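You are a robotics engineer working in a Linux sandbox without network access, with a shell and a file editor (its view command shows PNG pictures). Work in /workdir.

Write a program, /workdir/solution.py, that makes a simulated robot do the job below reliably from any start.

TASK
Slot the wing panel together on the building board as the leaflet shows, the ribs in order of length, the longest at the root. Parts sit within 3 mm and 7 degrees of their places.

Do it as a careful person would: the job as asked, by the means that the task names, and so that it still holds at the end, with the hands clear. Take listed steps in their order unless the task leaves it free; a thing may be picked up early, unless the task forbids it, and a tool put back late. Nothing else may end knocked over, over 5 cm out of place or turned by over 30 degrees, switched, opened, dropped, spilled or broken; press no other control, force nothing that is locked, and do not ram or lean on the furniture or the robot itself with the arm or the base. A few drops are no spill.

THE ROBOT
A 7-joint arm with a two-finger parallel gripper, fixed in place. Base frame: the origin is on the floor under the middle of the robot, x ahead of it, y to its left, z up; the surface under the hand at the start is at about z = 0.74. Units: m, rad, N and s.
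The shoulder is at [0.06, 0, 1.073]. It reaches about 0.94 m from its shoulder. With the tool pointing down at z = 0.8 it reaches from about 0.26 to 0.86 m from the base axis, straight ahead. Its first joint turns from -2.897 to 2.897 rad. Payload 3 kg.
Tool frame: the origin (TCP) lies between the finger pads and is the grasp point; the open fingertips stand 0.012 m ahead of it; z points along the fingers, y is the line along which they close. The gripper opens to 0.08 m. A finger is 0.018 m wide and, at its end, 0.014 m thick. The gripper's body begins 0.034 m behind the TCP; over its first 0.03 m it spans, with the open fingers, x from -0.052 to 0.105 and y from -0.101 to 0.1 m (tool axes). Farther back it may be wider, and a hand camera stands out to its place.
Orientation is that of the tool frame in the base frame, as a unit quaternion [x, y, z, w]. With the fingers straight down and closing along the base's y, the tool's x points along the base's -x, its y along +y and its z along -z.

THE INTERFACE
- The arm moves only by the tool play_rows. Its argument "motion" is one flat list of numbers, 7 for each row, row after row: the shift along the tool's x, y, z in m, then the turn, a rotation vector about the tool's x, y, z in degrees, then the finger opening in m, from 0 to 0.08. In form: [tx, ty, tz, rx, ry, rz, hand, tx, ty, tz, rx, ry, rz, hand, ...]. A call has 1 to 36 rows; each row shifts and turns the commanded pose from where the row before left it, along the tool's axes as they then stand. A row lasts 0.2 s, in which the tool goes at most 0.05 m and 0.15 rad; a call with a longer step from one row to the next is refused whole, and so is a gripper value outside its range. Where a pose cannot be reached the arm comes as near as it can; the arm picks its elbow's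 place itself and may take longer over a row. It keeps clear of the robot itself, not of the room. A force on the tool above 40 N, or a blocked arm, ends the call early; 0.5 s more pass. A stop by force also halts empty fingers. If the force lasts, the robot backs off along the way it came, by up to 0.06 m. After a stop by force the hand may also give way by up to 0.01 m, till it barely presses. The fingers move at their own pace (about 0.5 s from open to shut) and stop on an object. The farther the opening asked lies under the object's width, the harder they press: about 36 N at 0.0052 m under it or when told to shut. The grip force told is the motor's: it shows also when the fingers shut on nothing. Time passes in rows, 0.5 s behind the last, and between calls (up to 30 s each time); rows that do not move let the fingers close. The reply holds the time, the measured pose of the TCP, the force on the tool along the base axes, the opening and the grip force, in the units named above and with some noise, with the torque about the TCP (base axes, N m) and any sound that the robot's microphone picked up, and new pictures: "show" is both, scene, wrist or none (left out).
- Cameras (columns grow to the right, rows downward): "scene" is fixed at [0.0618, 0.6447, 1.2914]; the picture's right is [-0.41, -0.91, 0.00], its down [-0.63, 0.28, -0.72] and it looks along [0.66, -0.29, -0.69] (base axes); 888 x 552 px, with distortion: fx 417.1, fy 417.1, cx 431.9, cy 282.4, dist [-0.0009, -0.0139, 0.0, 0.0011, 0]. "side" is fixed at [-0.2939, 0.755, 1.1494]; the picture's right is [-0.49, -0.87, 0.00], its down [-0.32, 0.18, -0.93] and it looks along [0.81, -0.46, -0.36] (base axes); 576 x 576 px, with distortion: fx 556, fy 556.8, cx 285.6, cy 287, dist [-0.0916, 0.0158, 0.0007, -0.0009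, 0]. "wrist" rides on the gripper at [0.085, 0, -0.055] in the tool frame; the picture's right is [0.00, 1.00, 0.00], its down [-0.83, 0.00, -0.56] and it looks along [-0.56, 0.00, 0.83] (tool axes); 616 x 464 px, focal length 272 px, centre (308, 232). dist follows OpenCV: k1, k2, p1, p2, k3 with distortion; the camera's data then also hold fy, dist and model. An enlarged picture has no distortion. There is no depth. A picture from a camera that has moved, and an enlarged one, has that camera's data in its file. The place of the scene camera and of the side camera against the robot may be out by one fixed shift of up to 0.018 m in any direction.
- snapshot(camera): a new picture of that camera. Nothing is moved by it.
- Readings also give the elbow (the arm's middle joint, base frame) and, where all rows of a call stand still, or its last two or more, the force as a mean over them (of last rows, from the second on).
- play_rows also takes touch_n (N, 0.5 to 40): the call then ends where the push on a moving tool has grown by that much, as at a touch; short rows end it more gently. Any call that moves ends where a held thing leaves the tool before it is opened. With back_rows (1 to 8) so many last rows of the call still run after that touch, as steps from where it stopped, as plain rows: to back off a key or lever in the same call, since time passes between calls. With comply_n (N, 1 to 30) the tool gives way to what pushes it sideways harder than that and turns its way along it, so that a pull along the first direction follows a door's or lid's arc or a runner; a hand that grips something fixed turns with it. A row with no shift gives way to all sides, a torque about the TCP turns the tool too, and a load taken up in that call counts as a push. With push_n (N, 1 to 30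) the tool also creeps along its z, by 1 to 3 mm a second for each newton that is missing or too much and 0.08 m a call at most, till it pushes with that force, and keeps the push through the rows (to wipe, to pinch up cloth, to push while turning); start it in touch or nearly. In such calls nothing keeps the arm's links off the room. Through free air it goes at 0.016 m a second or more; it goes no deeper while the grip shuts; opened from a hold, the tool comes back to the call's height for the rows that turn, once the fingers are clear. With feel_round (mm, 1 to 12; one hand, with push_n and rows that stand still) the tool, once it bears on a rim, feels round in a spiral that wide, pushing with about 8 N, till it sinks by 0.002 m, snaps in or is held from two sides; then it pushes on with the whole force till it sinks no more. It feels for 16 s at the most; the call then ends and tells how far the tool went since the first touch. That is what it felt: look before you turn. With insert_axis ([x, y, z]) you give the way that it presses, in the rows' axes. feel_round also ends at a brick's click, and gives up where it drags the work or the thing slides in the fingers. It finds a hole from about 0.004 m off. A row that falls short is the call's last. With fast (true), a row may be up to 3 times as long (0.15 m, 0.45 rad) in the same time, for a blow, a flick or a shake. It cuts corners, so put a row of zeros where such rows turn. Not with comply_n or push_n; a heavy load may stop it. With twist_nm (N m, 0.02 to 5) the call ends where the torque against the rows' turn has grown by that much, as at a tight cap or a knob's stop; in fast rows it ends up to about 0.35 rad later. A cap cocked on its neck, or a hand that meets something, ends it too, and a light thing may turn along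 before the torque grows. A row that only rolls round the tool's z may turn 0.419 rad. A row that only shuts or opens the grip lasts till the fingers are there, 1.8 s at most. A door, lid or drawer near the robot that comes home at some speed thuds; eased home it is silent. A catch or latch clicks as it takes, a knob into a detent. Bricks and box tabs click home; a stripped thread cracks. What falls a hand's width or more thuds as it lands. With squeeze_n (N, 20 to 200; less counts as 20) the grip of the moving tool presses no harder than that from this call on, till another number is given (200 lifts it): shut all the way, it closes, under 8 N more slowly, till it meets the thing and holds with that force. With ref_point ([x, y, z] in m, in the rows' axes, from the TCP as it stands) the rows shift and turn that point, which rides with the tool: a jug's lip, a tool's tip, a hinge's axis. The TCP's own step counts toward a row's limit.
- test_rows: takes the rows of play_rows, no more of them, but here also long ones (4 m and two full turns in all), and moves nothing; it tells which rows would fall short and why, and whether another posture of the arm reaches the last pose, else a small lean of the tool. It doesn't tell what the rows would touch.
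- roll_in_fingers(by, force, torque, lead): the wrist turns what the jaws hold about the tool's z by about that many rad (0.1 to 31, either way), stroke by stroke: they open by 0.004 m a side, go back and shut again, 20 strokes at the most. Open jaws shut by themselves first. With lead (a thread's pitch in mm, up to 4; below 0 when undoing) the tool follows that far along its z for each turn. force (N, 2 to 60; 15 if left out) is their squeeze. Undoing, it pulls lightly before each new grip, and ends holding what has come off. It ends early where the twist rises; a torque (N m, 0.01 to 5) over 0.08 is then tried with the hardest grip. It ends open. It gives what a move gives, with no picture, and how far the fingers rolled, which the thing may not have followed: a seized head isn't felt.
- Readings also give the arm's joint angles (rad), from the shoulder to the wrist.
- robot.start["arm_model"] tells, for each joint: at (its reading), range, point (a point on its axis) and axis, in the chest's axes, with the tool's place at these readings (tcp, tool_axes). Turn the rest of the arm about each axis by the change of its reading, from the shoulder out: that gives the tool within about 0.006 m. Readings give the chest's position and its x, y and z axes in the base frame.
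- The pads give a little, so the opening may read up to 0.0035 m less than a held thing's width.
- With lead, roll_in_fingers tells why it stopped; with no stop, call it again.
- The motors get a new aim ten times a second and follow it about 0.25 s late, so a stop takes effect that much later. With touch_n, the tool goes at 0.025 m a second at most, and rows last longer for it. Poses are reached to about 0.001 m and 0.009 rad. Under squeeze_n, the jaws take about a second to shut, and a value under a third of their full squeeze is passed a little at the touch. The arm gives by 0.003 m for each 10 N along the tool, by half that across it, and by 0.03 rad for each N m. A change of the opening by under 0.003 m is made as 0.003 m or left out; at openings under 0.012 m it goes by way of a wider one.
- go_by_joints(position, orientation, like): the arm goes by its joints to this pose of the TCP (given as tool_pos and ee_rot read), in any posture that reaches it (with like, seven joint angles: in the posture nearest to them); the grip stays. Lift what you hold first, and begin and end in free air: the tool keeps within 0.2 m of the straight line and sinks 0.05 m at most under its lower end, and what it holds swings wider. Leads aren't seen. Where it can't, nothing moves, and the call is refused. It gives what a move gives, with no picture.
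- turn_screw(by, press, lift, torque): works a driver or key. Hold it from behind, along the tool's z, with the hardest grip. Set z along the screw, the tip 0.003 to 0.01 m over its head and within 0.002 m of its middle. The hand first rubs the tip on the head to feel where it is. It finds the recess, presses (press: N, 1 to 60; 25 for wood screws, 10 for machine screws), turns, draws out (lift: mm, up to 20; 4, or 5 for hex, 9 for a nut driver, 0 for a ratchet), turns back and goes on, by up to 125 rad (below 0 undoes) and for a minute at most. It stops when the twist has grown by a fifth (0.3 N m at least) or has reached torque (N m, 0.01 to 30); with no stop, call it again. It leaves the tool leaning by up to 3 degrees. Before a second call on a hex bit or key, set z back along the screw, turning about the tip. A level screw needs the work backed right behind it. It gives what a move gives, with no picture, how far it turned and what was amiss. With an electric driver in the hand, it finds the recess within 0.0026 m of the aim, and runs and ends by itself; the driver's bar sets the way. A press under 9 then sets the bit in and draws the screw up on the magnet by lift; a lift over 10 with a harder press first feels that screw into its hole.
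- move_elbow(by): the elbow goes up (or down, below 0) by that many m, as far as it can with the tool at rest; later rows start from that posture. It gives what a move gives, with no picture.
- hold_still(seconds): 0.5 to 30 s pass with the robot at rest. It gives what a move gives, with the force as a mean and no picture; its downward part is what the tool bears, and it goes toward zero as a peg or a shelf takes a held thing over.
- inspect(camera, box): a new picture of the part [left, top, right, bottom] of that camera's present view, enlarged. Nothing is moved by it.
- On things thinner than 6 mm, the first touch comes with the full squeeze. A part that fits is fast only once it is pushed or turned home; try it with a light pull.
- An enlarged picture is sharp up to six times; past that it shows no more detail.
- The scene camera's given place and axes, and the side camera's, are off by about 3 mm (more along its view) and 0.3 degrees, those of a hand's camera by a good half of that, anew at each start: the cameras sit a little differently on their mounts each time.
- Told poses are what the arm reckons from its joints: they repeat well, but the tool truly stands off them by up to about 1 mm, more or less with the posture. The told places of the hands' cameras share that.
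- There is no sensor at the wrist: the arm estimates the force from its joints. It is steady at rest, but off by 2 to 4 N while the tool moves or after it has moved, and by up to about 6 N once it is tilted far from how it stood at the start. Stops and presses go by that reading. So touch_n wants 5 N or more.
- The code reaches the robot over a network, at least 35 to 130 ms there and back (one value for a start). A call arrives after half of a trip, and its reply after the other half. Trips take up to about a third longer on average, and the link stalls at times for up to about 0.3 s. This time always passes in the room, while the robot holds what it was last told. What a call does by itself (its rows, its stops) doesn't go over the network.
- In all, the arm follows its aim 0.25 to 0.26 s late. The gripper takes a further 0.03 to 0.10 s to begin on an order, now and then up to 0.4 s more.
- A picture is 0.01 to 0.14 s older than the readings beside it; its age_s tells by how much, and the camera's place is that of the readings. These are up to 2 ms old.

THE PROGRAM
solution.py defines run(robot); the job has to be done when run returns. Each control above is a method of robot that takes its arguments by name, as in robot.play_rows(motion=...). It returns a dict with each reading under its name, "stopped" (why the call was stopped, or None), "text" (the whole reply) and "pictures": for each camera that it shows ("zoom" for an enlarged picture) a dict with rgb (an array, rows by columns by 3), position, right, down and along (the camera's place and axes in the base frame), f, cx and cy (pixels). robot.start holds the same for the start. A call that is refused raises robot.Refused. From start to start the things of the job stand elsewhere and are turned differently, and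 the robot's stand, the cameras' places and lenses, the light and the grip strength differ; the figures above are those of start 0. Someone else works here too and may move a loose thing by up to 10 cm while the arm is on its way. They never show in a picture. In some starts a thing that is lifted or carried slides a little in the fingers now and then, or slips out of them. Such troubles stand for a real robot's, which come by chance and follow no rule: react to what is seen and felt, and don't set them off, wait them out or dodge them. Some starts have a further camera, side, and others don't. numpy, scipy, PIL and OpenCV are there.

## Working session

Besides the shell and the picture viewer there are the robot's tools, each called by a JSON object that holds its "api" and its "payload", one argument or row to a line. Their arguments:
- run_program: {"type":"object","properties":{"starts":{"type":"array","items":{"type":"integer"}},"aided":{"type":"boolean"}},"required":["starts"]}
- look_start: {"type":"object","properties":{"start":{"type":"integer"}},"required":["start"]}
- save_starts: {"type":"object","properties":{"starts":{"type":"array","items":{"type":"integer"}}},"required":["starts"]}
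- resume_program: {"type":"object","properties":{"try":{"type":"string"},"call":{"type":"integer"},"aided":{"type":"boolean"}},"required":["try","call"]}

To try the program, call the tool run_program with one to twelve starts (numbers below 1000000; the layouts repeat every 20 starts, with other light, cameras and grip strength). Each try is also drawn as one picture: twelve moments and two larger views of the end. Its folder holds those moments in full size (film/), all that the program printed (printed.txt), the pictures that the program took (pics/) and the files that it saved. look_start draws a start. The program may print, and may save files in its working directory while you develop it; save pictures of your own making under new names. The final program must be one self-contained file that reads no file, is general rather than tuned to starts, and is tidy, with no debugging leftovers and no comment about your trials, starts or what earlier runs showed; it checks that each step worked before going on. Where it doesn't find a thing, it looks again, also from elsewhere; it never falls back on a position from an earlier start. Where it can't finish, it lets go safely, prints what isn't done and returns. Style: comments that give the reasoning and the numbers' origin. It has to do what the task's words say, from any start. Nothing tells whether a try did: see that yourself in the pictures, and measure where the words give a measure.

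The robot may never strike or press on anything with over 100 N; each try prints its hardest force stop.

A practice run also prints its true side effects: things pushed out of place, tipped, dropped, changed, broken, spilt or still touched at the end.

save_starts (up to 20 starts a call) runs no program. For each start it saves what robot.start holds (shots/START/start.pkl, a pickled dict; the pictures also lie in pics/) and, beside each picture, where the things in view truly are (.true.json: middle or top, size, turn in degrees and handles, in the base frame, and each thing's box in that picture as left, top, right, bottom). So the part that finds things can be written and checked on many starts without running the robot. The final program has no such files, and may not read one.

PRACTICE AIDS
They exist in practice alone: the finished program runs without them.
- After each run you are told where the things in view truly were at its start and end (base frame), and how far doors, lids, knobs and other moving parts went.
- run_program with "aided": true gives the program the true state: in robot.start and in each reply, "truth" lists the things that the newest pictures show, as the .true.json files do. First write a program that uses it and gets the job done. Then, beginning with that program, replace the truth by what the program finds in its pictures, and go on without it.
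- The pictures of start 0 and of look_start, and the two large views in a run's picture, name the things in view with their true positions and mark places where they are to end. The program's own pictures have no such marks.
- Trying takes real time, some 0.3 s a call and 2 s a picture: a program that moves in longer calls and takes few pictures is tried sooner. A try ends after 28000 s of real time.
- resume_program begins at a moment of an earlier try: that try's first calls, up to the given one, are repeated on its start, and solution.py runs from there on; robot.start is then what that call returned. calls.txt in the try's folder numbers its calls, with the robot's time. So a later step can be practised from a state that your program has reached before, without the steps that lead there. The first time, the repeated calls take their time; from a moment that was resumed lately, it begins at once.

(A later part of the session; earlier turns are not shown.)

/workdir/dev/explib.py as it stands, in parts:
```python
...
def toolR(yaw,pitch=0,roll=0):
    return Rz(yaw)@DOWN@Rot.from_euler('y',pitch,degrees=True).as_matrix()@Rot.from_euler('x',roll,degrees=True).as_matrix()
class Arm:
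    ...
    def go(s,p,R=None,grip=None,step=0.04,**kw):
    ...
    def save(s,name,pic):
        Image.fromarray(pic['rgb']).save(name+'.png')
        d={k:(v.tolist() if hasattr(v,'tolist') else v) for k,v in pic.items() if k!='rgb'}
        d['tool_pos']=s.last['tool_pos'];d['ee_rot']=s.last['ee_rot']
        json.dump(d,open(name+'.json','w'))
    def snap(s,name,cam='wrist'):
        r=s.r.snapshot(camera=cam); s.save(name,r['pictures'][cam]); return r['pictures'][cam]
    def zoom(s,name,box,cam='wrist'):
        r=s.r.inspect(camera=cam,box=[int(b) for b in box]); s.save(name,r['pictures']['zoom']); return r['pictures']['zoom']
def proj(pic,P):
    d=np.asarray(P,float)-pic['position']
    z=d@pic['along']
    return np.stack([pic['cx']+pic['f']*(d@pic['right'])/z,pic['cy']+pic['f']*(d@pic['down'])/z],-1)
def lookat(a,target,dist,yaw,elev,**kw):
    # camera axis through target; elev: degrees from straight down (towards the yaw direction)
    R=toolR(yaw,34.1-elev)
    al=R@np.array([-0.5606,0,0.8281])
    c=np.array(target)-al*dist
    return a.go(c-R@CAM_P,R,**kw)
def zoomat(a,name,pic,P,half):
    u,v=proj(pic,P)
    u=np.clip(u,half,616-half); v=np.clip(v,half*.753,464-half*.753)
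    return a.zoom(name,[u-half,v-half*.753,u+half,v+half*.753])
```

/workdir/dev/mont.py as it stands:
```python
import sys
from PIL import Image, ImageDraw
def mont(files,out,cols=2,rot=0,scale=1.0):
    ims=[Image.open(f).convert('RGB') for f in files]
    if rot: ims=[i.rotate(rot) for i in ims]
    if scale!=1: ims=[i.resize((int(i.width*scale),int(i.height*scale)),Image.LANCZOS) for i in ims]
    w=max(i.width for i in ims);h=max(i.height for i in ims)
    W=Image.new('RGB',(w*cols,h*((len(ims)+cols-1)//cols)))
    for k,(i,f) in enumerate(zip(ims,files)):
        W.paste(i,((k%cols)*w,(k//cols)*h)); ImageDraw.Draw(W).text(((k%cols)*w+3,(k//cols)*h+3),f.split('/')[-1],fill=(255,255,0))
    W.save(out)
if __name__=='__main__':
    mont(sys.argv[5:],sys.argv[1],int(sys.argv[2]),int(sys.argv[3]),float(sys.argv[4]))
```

View /tmp/a.png

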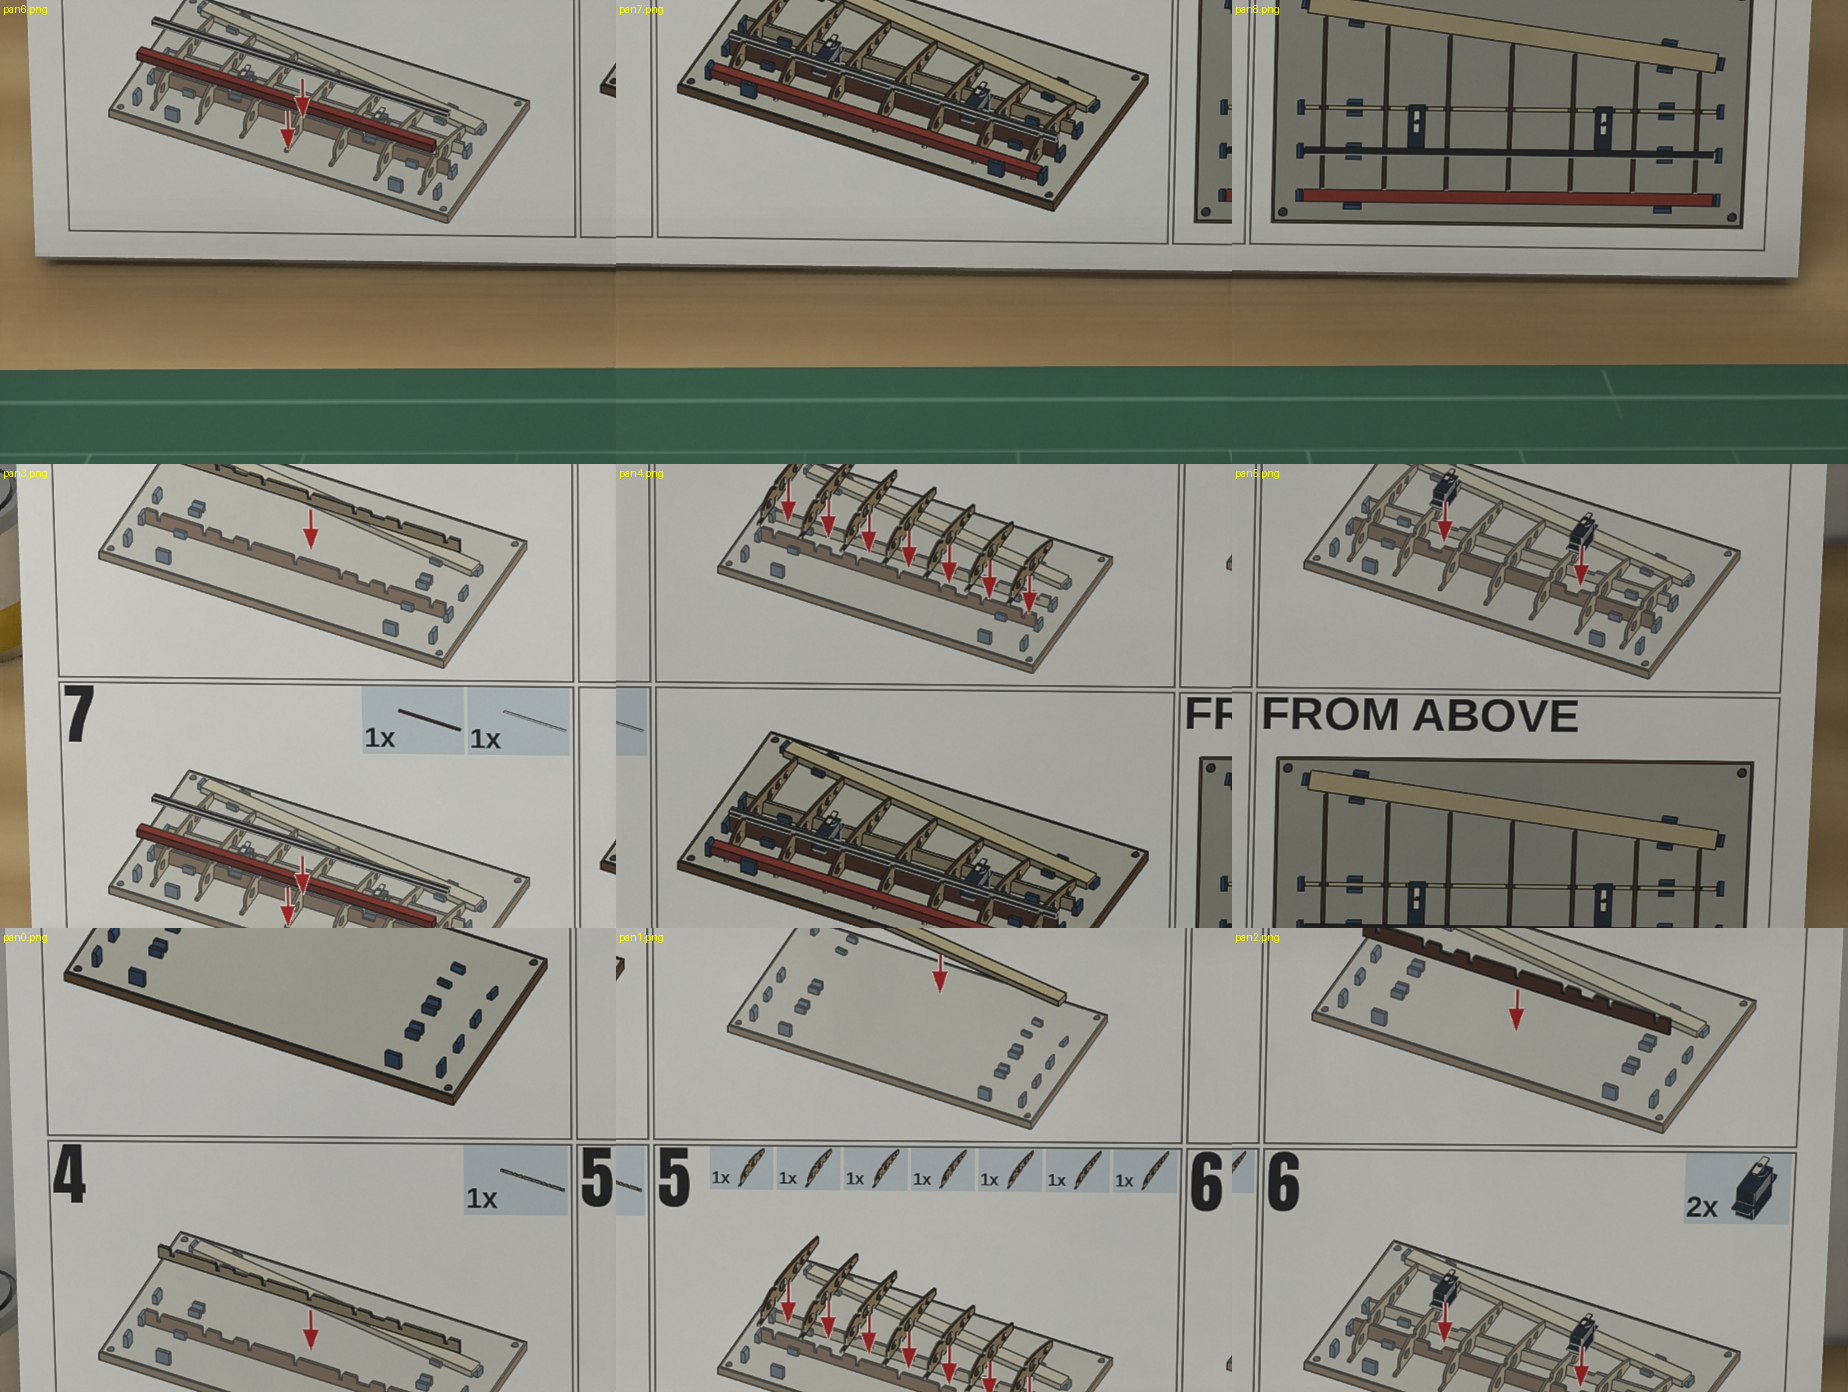

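View /tmp/b.png

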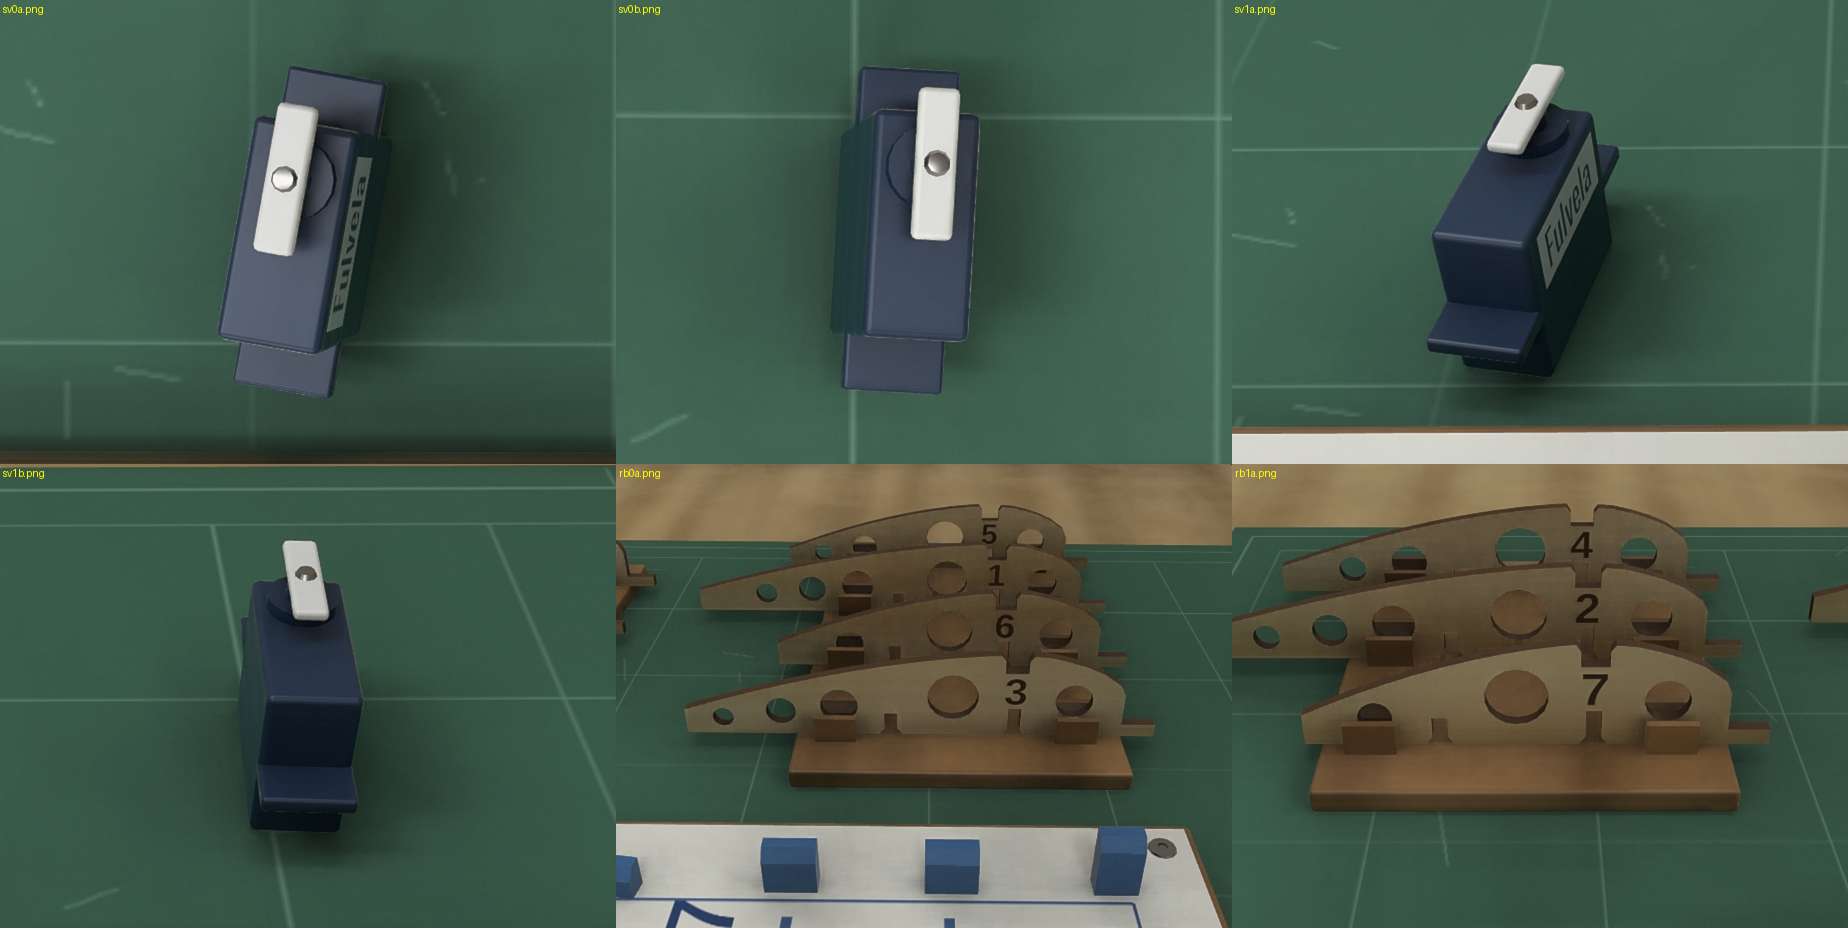

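```bash
cd /workdir/runs/004_start12; python3 ../../dev/mont.py /tmp/a.png 3 180 1 sp0a.png sp0b.png bd0a.png bd0b.png bd1a.png bd1b.png
```

```text
(no output)
```

View /tmp/a.png

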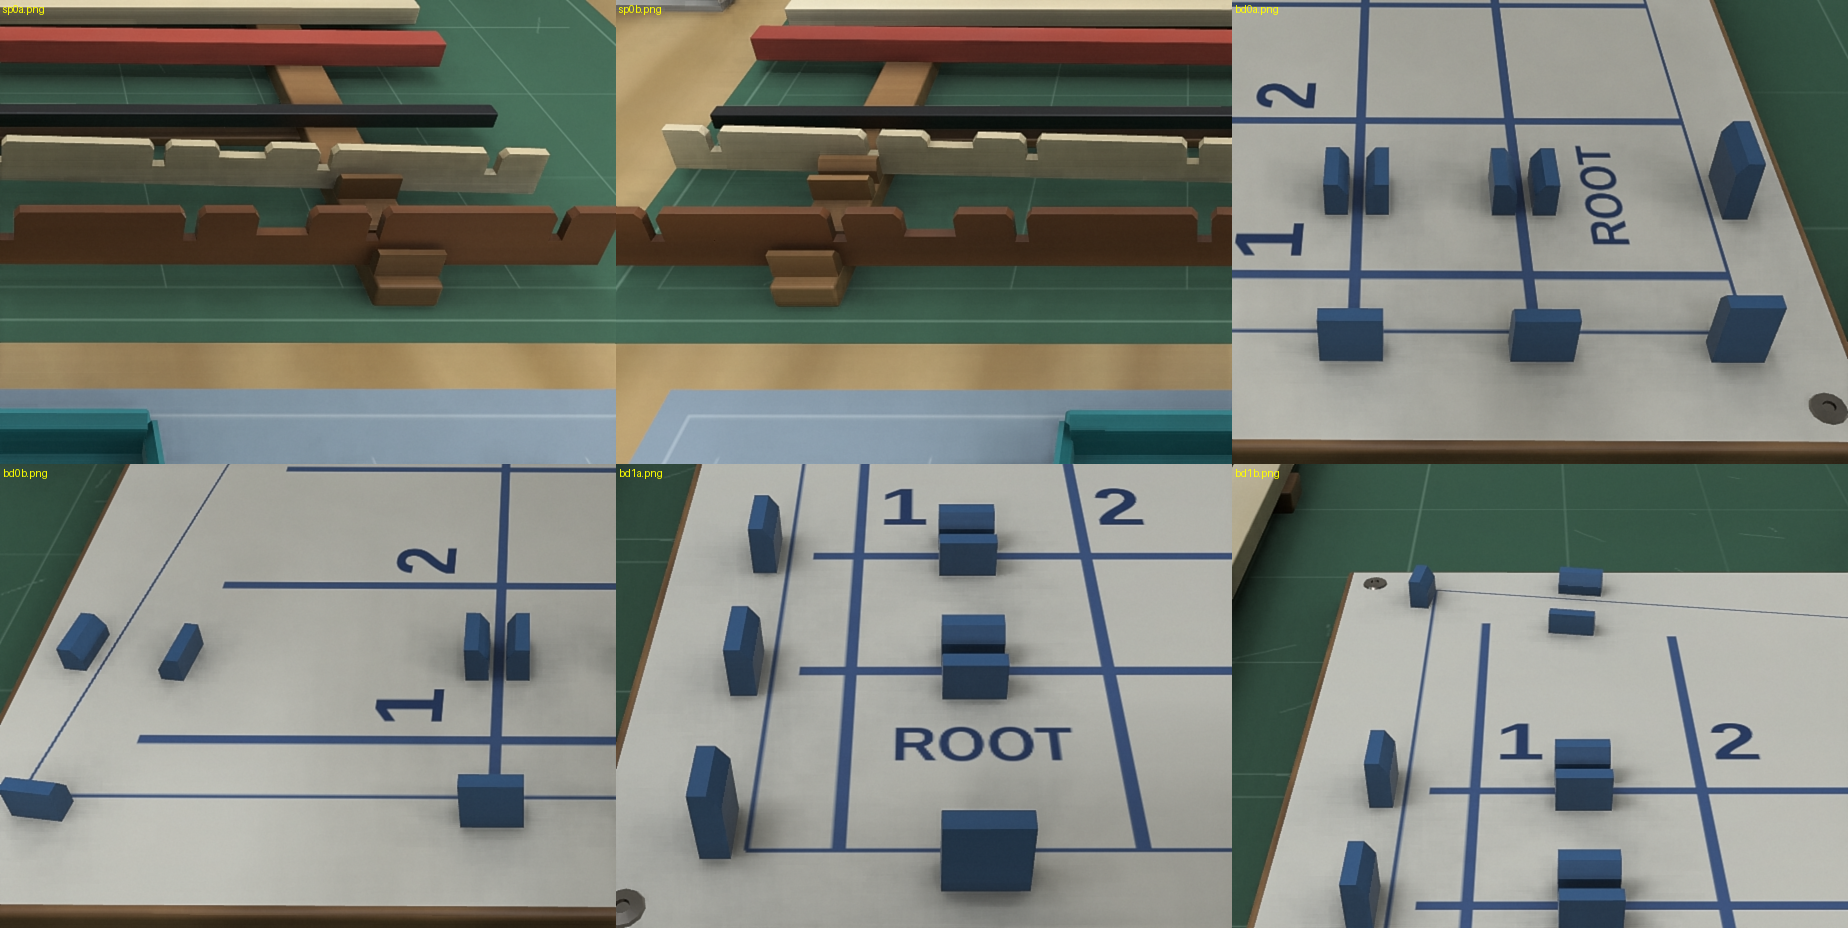

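```bash
cd /workdir; cat > dev/e1.py <<'EOF'
def run(robot):
    a=Arm(robot)
    B=np.array([0.47,0.08,0.748])
    k=0
    for yaw,elev,dist,off in [(0,0,.26,(0,0)),(0,34,.26,(0,0)),(-90,34,.26,(0,0)),(-90,5,.3,(0,0)),(-45,25,.26,(0,0)),(45,25,.26,(0,0)),(90,34,.26,(0,0)),(90,5,.3,(0,0)),(0,15,.2,(0,0.1)),(0,15,.2,(0,-0.1))]:
        lookat(a,B+[off[0],off[1],0],dist,yaw,elev)
        a.go(a.p)
        p=a.snap('c%d'%k)
        zoomat(a,'c%da'%k,p,B+[0,0.11,0],110)
        zoomat(a,'c%db'%k,p,B+[0,-0.11,0],110)
        k+=1
    # fingers seen from the scene camera
    a.go([0.45,0.25,0.95],toolR(-40),grip=0.03)
    sc=a.snap('sc','scene')
    u,v=proj(sc,a.p+[0,0,.02]); a.zoom('fing0',[u-74,v-46,u+74,v+46],'scene')
    a.go([0.36,0.36,1.12],toolR(-50,-45),grip=0.02)
    u,v=proj(sc,a.p+[0,0,.0]); a.zoom('fing1',[u-74,v-46,u+74,v+46],'scene')
    a.go([0.36,0.36,1.12],toolR(40,0,-45),grip=0.02)
    u,v=proj(sc,a.p+[0,0,.0]); a.zoom('fing2',[u-74,v-46,u+74,v+46],'scene')
    a.go([0.45,0.08,0.85],toolR(0),grip=0.0)
    a.go(a.p)
    a.snap('shut')
    a.go([0.45,0.08,0.77])
    r=a.go([0.45,0.08,0.75],step=0.002,touch_n=6)
    print(r['text'])
    print(robot.hold_still(seconds=1)['text'])
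    a.go([0.45,0.08,0.85])
EOF
cat dev/explib.py dev/e1.py > solution.py
```

```text
(no output)
```

{"api": "run_program", "payload": {
  "starts": [12]
}}

```text
start 12: the program ran to its end; ended at 60 s after 64 calls; force stops 0; side effects: none; picture: runs/005_start12/film.png
truly, at the start (base frame, m): main spar middle [0.523, 0.457, 0.757], turned 0.0 degrees; low spar middle [0.526, 0.419, 0.755], turned -2.0 degrees; trailing edge middle [0.523, 0.314, 0.752], turned 0.0 degrees; leading edge middle [0.526, 0.346, 0.753], turned -1.0 degrees; carbon spar middle [0.523, 0.39, 0.751], turned 0.0 degrees; wing rib middle [0.437, -0.23, 0.759], turned 0.0 degrees; wing rib middle [0.609, -0.21, 0.759], turned 0.0 degrees; wing rib middle [0.43, -0.15, 0.759], turned 0.0 degrees; wing rib middle [0.602, -0.25, 0.759], turned 0.0 degrees; wing rib middle [0.423, -0.27, 0.759], turned 0.0 degrees; wing rib middle [0.42, -0.19, 0.759], turned 0.0 degrees; wing rib middle [0.591, -0.17, 0.759], turned 0.0 degrees; wing servo middle [0.594, 0.099, 0.755], turned -100.0 degrees; wing servo middle [0.611, 0.006, 0.755], turned -93.0 degrees; wing leaflet middle [0.818, 0.083, 0.873], turned -91.0 degrees
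truly, at the end (base frame, m): main spar middle [0.523, 0.457, 0.757], turned 0.0 degrees; low spar middle [0.526, 0.419, 0.755], turned -2.0 degrees; trailing edge middle [0.523, 0.314, 0.752], turned 0.0 degrees; leading edge middle [0.526, 0.346, 0.753], turned -1.0 degrees; carbon spar middle [0.523, 0.39, 0.751], turned 0.0 degrees; wing rib middle [0.437, -0.23, 0.759], turned 0.0 degrees; wing rib middle [0.609, -0.21, 0.759], turned 0.0 degrees; wing rib middle [0.43, -0.15, 0.759], turned 0.0 degrees; wing rib middle [0.602, -0.25, 0.759], turned 0.0 degrees; wing rib middle [0.423, -0.27, 0.759], turned 0.0 degrees; wing rib middle [0.42, -0.19, 0.759], turned 0.0 degrees; wing rib middle [0.591, -0.17, 0.759], turned 0.0 degrees; wing servo middle [0.594, 0.099, 0.755], turned -100.0 degrees; wing servo middle [0.611, 0.006, 0.755], turned -93.0 degrees; wing leaflet middle [0.818, 0.083, 0.873], turned -91.0 degrees
806 0.18   0.8614] -> [0.4801, 0.1809, 0.8615] None [0.4, -1.0, 0.9] [0.11 0.25 0.26 2.31 0.08 0.9  0.32]
go [0.4801 0.1809 0.8615] -> [0.4802, 0.1807, 0.8618] None [0.5, -1.0, 0.8] [0.11 0.25 0.26 2.31 0.08 0.9  0.32]
go [ 0.4806 -0.02    0.8614] -> [0.4812, -0.0205, 0.8622] None [0.9, -0.5, -0.2] [-0.11  0.17  0.06  2.42 -0.03  0.89 -0.02]
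go [ 0.4812 -0.0205  0.8622] -> [0.4812, -0.02, 0.8618] None [0.8, -0.4, -0.3] [-0.11  0.17  0.06  2.42 -0.03  0.89 -0.02]
go [0.45 0.25 0.95] -> [0.4483, 0.2503, 0.949] None [0.5, -0.1, 0.5] [ 0.19 -0.07  0.39  2.5   0.03  0.71  1.25]
go [0.36 0.36 1.12] -> [0.361, 0.3594, 1.1202] None [-1.1, 0.8, -0.4] [-0.03 -0.24  1.1   2.13 -0.52  1.43  2.07]
go [0.36 0.36 1.12] -> [0.36, 0.3592, 1.1201] None [0.8, -1.1, 1.5] [ 0.86 -0.25 -0.24  2.31  0.78  1.26 -0.39]
go [0.45 0.08 0.85] -> [0.4506, 0.0801, 0.8511] None [0.2, -0.5, 0.8] [ 0.44  0.04 -0.23  2.73  0.01  0.37  0.19]
go [0.4506 0.0801 0.8511] -> [0.4505, 0.0803, 0.8509] None [0.0, -0.5, 0.6] [ 0.44  0.04 -0.23  2.73  0.01  0.37  0.2 ]
go [0.45 0.08 0.77] -> [0.4502, 0.0797, 0.7704] None [-0.9, -0.7, 0.8] [ 0.39  0.32 -0.13  2.68  0.25  0.14  0.02]
go [0.45 0.08 0.75] -> [0.4504, 0.0795, 0.7625] stopped in row 7: the force on the tool changed by as much as was asked; the commanded pose now lies on the row's line, as far along as the tool got [-0.6, -0.8, 0.4] [ 0.37  0.35 -0.1   2.67  0.26  0.12  0.01]
clock: 56.7
tool_pos: [0.4504, 0.0795, 0.7625]
ee_rot: [0.002, 1.0, -0.003, 0.001]
force: [-0.6, -0.8, 0.4]
torque: [0.14, -0.1, 0.12]
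grip_width: 0.0
gripper_force: 32.8
joint angles: [0.368, 0.353, -0.105, 2.674, 0.264, 0.12, 0.01]
elbow: [0.2371, 0.059, 1.3412]
joints allow a turn about the tool's z of: [2.793, -4.712]
chest position: [0.0, -0.0, 1.0729]
chest axes: [[1.0, 0.0, 0.0], [0.0, 1.0, 0.0], [0.0, 0.0, 1.0]]
stopped in row 7: the force on the tool changed by as much as was asked; the commanded pose now lies on the row's line, as far along as the tool got
clock: 58.3
tool_pos: [0.4504, 0.0795, 0.7624]
ee_rot: [0.002, 1.0, -0.003, 0.001]
force: [-0.8, -0.8, 0.4]
mean force: [-0.79, -0.76, 0.53]
torque: [0.14, -0.12, 0.11]
grip_width: 0.0
gripper_force: 32.4
joint angles: [0.368, 0.354, -0.105, 2.674, 0.264, 0.119, 0.01]
elbow: [0.2371, 0.059, 1.3412]
chest position: [0.0, -0.0, 1.0729]
chest axes: [[1.0, 0.0, 0.0], [0.0, 1.0, 0.0], [0.0, 0.0, 1.0]]
go [0.45 0.08 0.85] -> [0.4497, 0.0795, 0.8498] None [0.3, 0.3, 0.1] [ 0.51  0.04 -0.3   2.74  0.02  0.36  0.2 ]
```

```bash
cd /workdir/runs/005_start12; python3 ../../dev/mont.py /tmp/a.png 2 0 0.8 fing0.png fing1.png fing2.png shut.png
```

```text
(no output)
```

View /tmp/a.png

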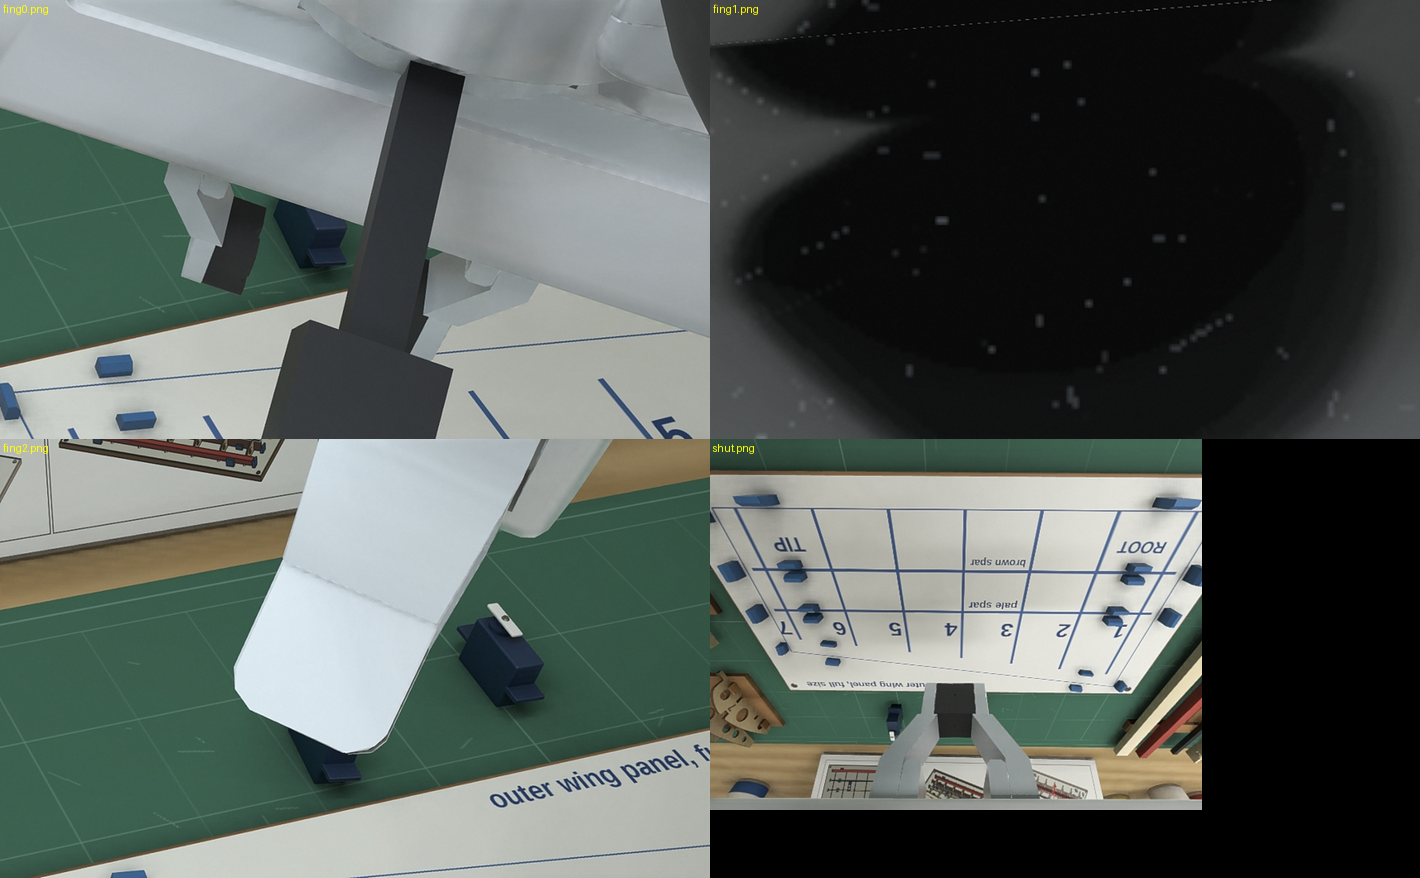

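```bash
cd /workdir; cat > dev/vis.py <<'EOF'
import numpy as np, json, cv2
from PIL import Image
from scipy.spatial.transform import Rotation as Rot
def load(name):
    d=json.load(open(name+'.json'))
    d['rgb']=np.array(Image.open(name+'.png').convert('RGB'))
    for k in ('position','right','down','along'): d[k]=np.array(d[k])
    return d
def proj(pic,P):
    d=np.asarray(P,float)-pic['position']
    z=d@pic['along']
    return np.stack([pic['cx']+pic['f']*(d@pic['right'])/z,pic['cy']+pic['f']*(d@pic['down'])/z],-1)
def ortho(pic,o,ex,ey,w,h,res):
    # image whose pixel (i,j) is o+ex*j*res+ey*i*res
    J,I=np.meshgrid(np.arange(int(w/res))*res,np.arange(int(h/res))*res)
    P=np.array(o)+J[...,None]*np.array(ex)+I[...,None]*np.array(ey)
    uv=proj(pic,P).astype(np.float32)
    return cv2.remap(pic['rgb'],uv[...,0],uv[...,1],cv2.INTER_CUBIC)
def grid(im,x0,y0,res,step=0.01,sx=1,sy=1,col=(255,0,0),alpha=0.35):
    ov=im.copy();h,w=im.shape[:2]
    for ax,(o,s,n) in enumerate(((x0,sx,w),(y0,sy,h))):
        lo,hi=sorted((o,o+s*n*res))
        for k in range(int(np.ceil(lo/step)),int(hi/step)+1):
            p=int(round((k*step-o)/s/res))
            if ax==0: cv2.line(ov,(p,0),(p,h),col,1); cv2.putText(im,'%d'%round(k*step*1000),(p+1,10),0,0.33,(255,255,0),1);cv2.putText(ov,'%d'%round(k*step*1000),(p+1,10),0,0.33,(255,255,0),1)
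            else: cv2.line(ov,(0,p),(w,p),col,1); cv2.putText(im,'%d'%round(k*step*1000),(0,p-1),0,0.33,(255,255,0),1);cv2.putText(ov,'%d'%round(k*step*1000),(0,p-1),0,0.33,(255,255,0),1)
    return cv2.addWeighted(ov,alpha,im,1-alpha,0)
EOF
cat > /tmp/t.py <<'EOF'
import sys; sys.path.insert(0,'/workdir/dev')
from vis import *
p=load('/workdir/runs/005_start12/c0')
print(p['position'],p['along'])
a=load('/workdir/runs/005_start12/c0a');b=load('/workdir/runs/005_start12/c0b')
res=0.00025
ims=[ortho(q,[0.58,0.28,0.75],[0,-1,0],[-1,0,0],0.4,0.22,res) for q in (a,b)]
im=np.where(np.arange(1600)[None,:,None]<800,ims[0],ims[1])
Image.fromarray(grid(im,0.28,0.58,res,0.02,-1,-1)).save('/tmp/a.png')
EOF
python3 /tmp/t.py
```

```text
[0.4703 0.0807 1.0093] [ 4.0e-04 -3.8e-03 -1.0e+00]
```

View /tmp/a.png

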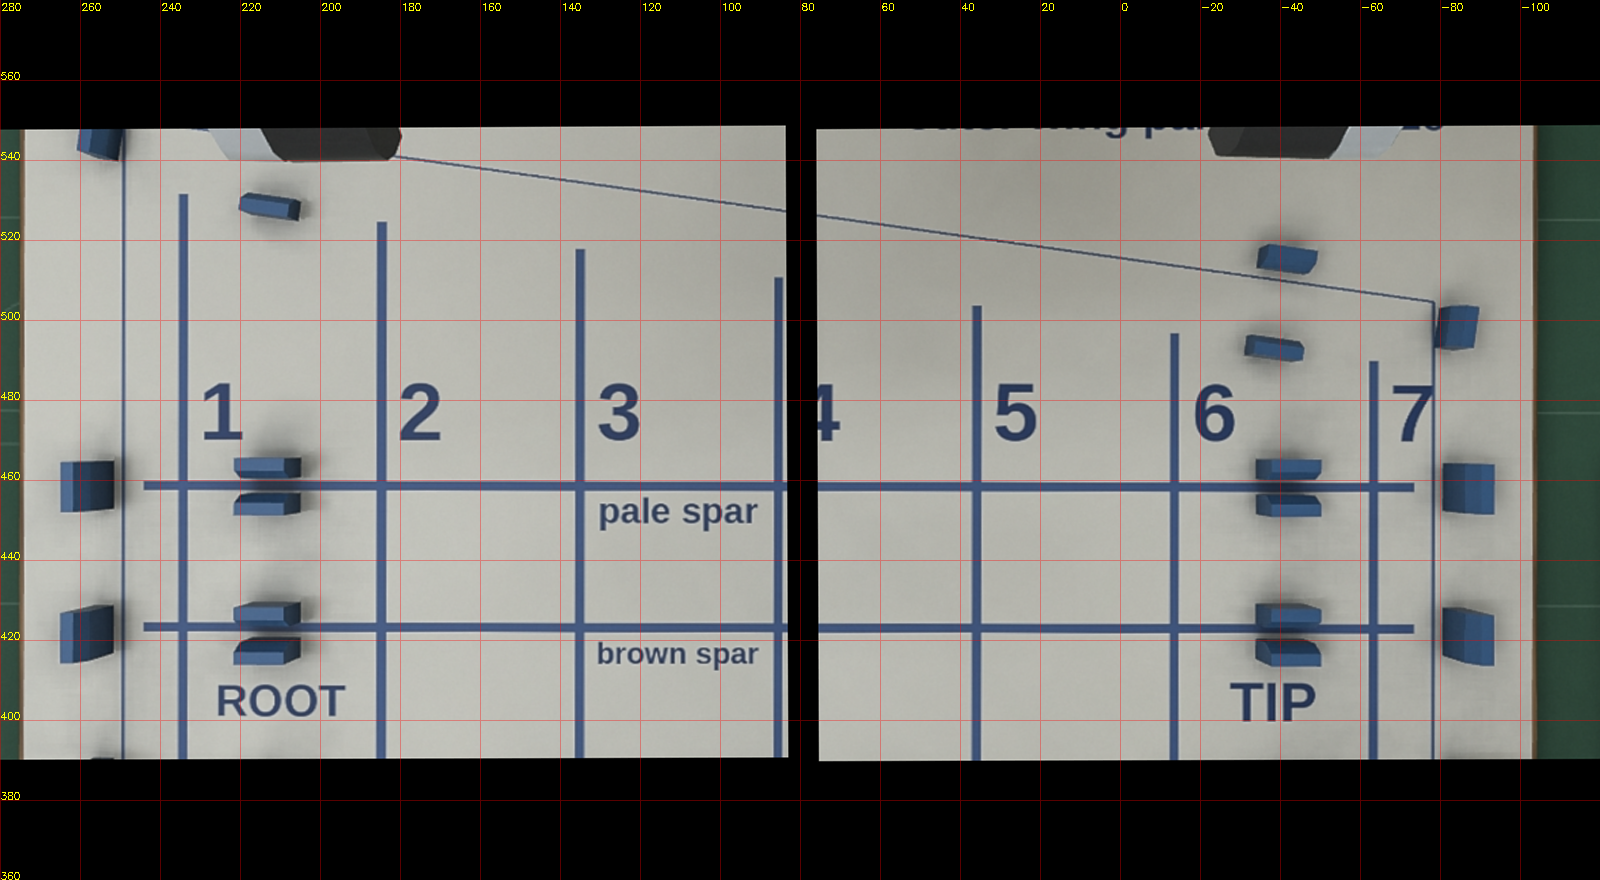

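```bash
cd /workdir; cat > dev/ba.py <<'EOF'
import sys; sys.path.insert(0,'/workdir/dev')
from vis import *
from scipy.optimize import least_squares
from scipy.ndimage import map_coordinates
def corrected(pic,he):
    R=np.column_stack([pic['right'],pic['down'],pic['along']])
    R=Rot.from_matrix(R).as_matrix()
    q=dict(pic); R2=R@Rot.from_rotvec(he[3:6]).as_matrix()
    q['position']=pic['position']+R@he[:3]
    q['right'],q['down'],q['along']=R2.T
    if len(he)>6: q['cx']=pic['cx']+he[6]; q['cy']=pic['cy']+he[6]
    return q
def bframe(b):
    R=Rot.from_euler('z',b[3]).as_matrix()
    if len(b)>4: R=R@Rot.from_rotvec([b[4],b[5],0]).as_matrix()
    return R,np.array(b[:3])
def back(pic,uv,R,t,z=0):
    d=pic['along']+np.outer((uv[:,0]-pic['cx'])/pic['f'],pic['right'])+np.outer((uv[:,1]-pic['cy'])/pic['f'],pic['down'])
    o=R.T@(pic['position']-t); d=d@R
    return o+d*((z-o[2])/d[:,2])[:,None]
def samples():
    S=[]
    for k in range(7):
        for y in np.arange(-0.034,0.108-0.007*k-0.004,0.004):
            if min(abs(y),abs(y-0.0355))>0.005: S.append((k,0,-0.15+0.05*k,y))
    for j,y in ((7,0),(8,0.0355),(9,-0.041)):
        for x in np.arange(-0.11,0.11,0.005):
            if abs((x+0.025)%0.05-0.025)>0.006: S.append((j,1,x,y))
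    return np.array(S)
def measure(pic,R,t,S,half=0.003,off=None):
    g=pic['rgb'][...,0].astype(float)
    P=np.c_[S[:,2:4],np.zeros(len(S))]
    n=np.zeros((len(S),3)); n[np.arange(len(S)),S[:,1].astype(int)]=1
    if off is not None: P=P+n*off[S[:,0].astype(int)][:,None]
    s=np.linspace(-half,half,41)
    Q=(P[:,None]+s[None,:,None]*n[:,None])@R.T+t
    uv=proj(pic,Q)
    h,w=g.shape
    ok=((uv>1).all((1,2)))&(uv[...,0]<w-2).all(1)&(uv[...,1]<h-2).all(1)
    v=map_coordinates(g,[uv[...,1],uv[...,0]],order=1)
    l=v[:,:3].mean(1);r=v[:,-3:].mean(1)
    bg=l[:,None]+(r-l)[:,None]*np.linspace(0,1,41)
    d=1-v/np.maximum(bg,1)
    ok&=(np.abs(l-r)<0.1*(l+r)/2)&(d.max(1)>0.15)&(l>90)
    d=np.clip(d-0.3*d.max(1,keepdims=True),0,None)
    c=(d*s).sum(1)/np.maximum(d.sum(1),1e-9)
    sp=np.sqrt((d*(s-c[:,None])**2).sum(1)/np.maximum(d.sum(1),1e-9))
    ok&=sp<0.001
    return S[ok],proj(pic,(P+c[:,None]*n)@R.T+t)[ok]
if __name__=='__main__':
    D='/workdir/runs/005_start12/'
    names=['c%d%s'%(k,s) for k in range(10) for s in ('','a','b')]
    pics=[load(D+n) for n in names]
    x=np.r_[np.zeros(6),0,0.4235,0.0855,0.75,-np.pi/2,0,0,np.zeros(10)]
    S=samples()
    for it in range(4):
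        R,t=bframe(x[7:13])
        M=[measure(corrected(p,x[:7]),R,t,S,0.005 if it<2 else 0.003,x[13:]) for p in pics]
        def res(x,split=False):
            R,t=bframe(x[7:13]);out=[]
            for p,(s,uv) in zip(pics,M):
                q=back(corrected(p,x[:7]),uv,R,t)
                ax=s[:,1].astype(int);i=np.arange(len(s))
                out.append((q[i,ax]-s[i,2+ax]-x[13:][s[:,0].astype(int)])*1000)
            if split: return out
            return np.r_[np.concatenate(out),x[13+3]*1e5,x[13+7]*1e5]
        x=least_squares(res,x,loss='soft_l1',f_scale=0.3,x_scale=np.r_[[.001]*6,.5,[.001]*16]).x
        print(np.round(x[:3]*1000,2),np.round(np.degrees(x[3:6]),3),round(x[6],2),np.round(x[7:10],5),np.round(np.degrees(x[10:13]),3),np.round(x[13:]*1000,2))
    for n,r,(s,uv) in zip(names,res(x,True),M):
        print(n,len(r),[ '%.2f %.2f'%(np.median(r[s[:,1]==a]),np.std(r[s[:,1]==a])) for a in (0,1) if (s[:,1]==a).any()])
    np.save('/tmp/ba5.npy',x)
EOF
python3 dev/ba.py
```

```text
[ 0.39  0.52 -1.36] [ 0.047 -0.111 -0.092] -0.51 [0.42372 0.08569 0.7517 ] [-8.9997e+01 -6.8000e-02 -2.0400e-01] [ 1.17  0.81  0.41  0.   -0.43 -1.11 -1.42 -0.   -0.16 -0.04]
[ 0.38  0.52 -1.35] [ 0.049 -0.111 -0.093] -0.51 [0.42372 0.08568 0.75169] [-8.9997e+01 -7.1000e-02 -2.0500e-01] [ 1.17  0.82  0.42  0.   -0.43 -1.11 -1.42  0.   -0.16 -0.04]
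[ 0.41  0.49 -1.34] [ 0.043 -0.117 -0.086] -0.52 [0.42372 0.08569 0.75168] [-9.0005e+01 -6.4000e-02 -2.1000e-01] [ 1.17  0.81  0.41  0.   -0.43 -1.11 -1.43 -0.   -0.16 -0.05]
[ 0.41  0.49 -1.34] [ 0.043 -0.117 -0.087] -0.52 [0.42372 0.08569 0.75168] [-9.0004e+01 -6.4000e-02 -2.1000e-01] [ 1.17  0.81  0.41  0.   -0.43 -1.11 -1.43 -0.   -0.16 -0.05]
c0 266 ['0.10 0.04', '-0.07 0.14']
c0a 114 ['0.15 0.02', '-0.07 0.02']
c0b 89 ['0.07 0.02', '-0.07 0.02']
c1 266 ['-0.23 0.04', '-0.09 0.13']
c1a 116 ['-0.18 0.01', '-0.05 0.04']
c1b 92 ['-0.28 0.04', '-0.16 0.05']
c2 258 ['-0.01 0.09', '-0.03 0.15']
c2a 103 ['-0.01 0.02', '-0.05 0.05']
c2b 131 ['0.07 0.06', '-0.00 0.05']
c3 261 ['0.13 0.10', '-0.19 0.20']
c3a 125 ['0.05 0.02', '-0.21 0.04']
c3b 102 ['0.10 0.04', '-0.20 0.04']
c4 266 ['-0.04 0.03', '-0.09 0.05']
c4a 111 ['-0.02 0.01', '-0.07 0.02']
c4b 104 ['-0.05 0.02', '-0.12 0.02']
c5 262 ['-0.02 0.05', '0.20 0.05']
c5a 135 ['-0.09 0.04', '0.21 0.01']
c5b 77 ['-0.01 0.01', '0.20 0.02']
c6 262 ['0.04 0.08', '0.31 0.14']
c6a 161 ['0.04 0.04', '0.28 0.04']
c6b 55 ['0.04 0.02', '0.37 0.04']
c7 260 ['0.09 0.09', '-0.12 0.20']
c7a 132 ['0.19 0.04', '-0.06 0.04']
c7b 96 ['0.08 0.02', '-0.08 0.05']
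c8 246 ['-0.03 0.03', '0.12 0.06']
c8a 92 ['-0.03 0.03', '0.15 0.04']
c8b 92 ['-0.03 0.02', '0.13 0.02']
c9 228 ['-0.05 0.05', '-0.00 0.06']
c9a 107 ['-0.00 0.02', '-0.06 0.02']
c9b 64 ['-0.11 0.04', '-0.04 0.03']
```

```bash
cd /workdir; cat > dev/hull.py <<'EOF'
import sys; sys.path.insert(0,'/workdir/dev')
from ba import *
import pickle
x=np.load('/tmp/ba5.npy'); S=samples()
def inboard(p,full=True,x=x):
    # returns the picture with its camera expressed in the board frame, refined on the print
    R,t=bframe(x[7:13])
    q=corrected(p,x[:7])
    q['position']=R.T@(q['position']-t)
    for k in ('right','down','along'): q[k]=R.T@q[k]
    I=np.eye(3);o=np.zeros(3)
    for it in range(3):
        s,uv=measure(q,I,o,S,0.005 if it<2 else 0.003,x[13:])
        if len(s)<20: return None
        def res(d):
            b=back(corrected(q,d),uv,I,o);ax=s[:,1].astype(int);i=np.arange(len(s))
            return np.r_[(b[i,ax]-s[i,2+ax]-x[13:][s[:,0].astype(int)])*1000*10,d[:3]/0.001,d[3:]/0.002]
        d=least_squares(res,np.zeros(6),x_scale=1e-3,loss='soft_l1').x
        q=corrected(q,d)
    return q
if __name__=='__main__':
    names=['/workdir/runs/005_start12/c%d%s'%(k,s) for k in range(10) for s in ('a','b')]+['/workdir/runs/004_start12/'+n for n in ('bd0a','bd0b','bd1a','bd1b')]
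    P=[inboard(load(n)) for n in names]; P=[p for p in P if p]
    pickle.dump(P,open('/tmp/P.pkl','wb'))
    res=0.00015
    out=[]
    for x0 in (-0.195,0.105):
        ims=np.array([ortho(p,[x0,0.145,0],[1,0,0],[0,-1,0],0.09,0.21,res) for p in P])
        k=ims[...,0].argmax(0)
        im=np.take_along_axis(ims,k[None,...,None],0)[0]
        out.append(grid(np.ascontiguousarray(im),x0,0.145,res,0.01,1,-1))
    Image.fromarray(np.hstack(out)).save('/tmp/a.png')
EOF
python3 dev/hull.py
```

```text
(no output)
```

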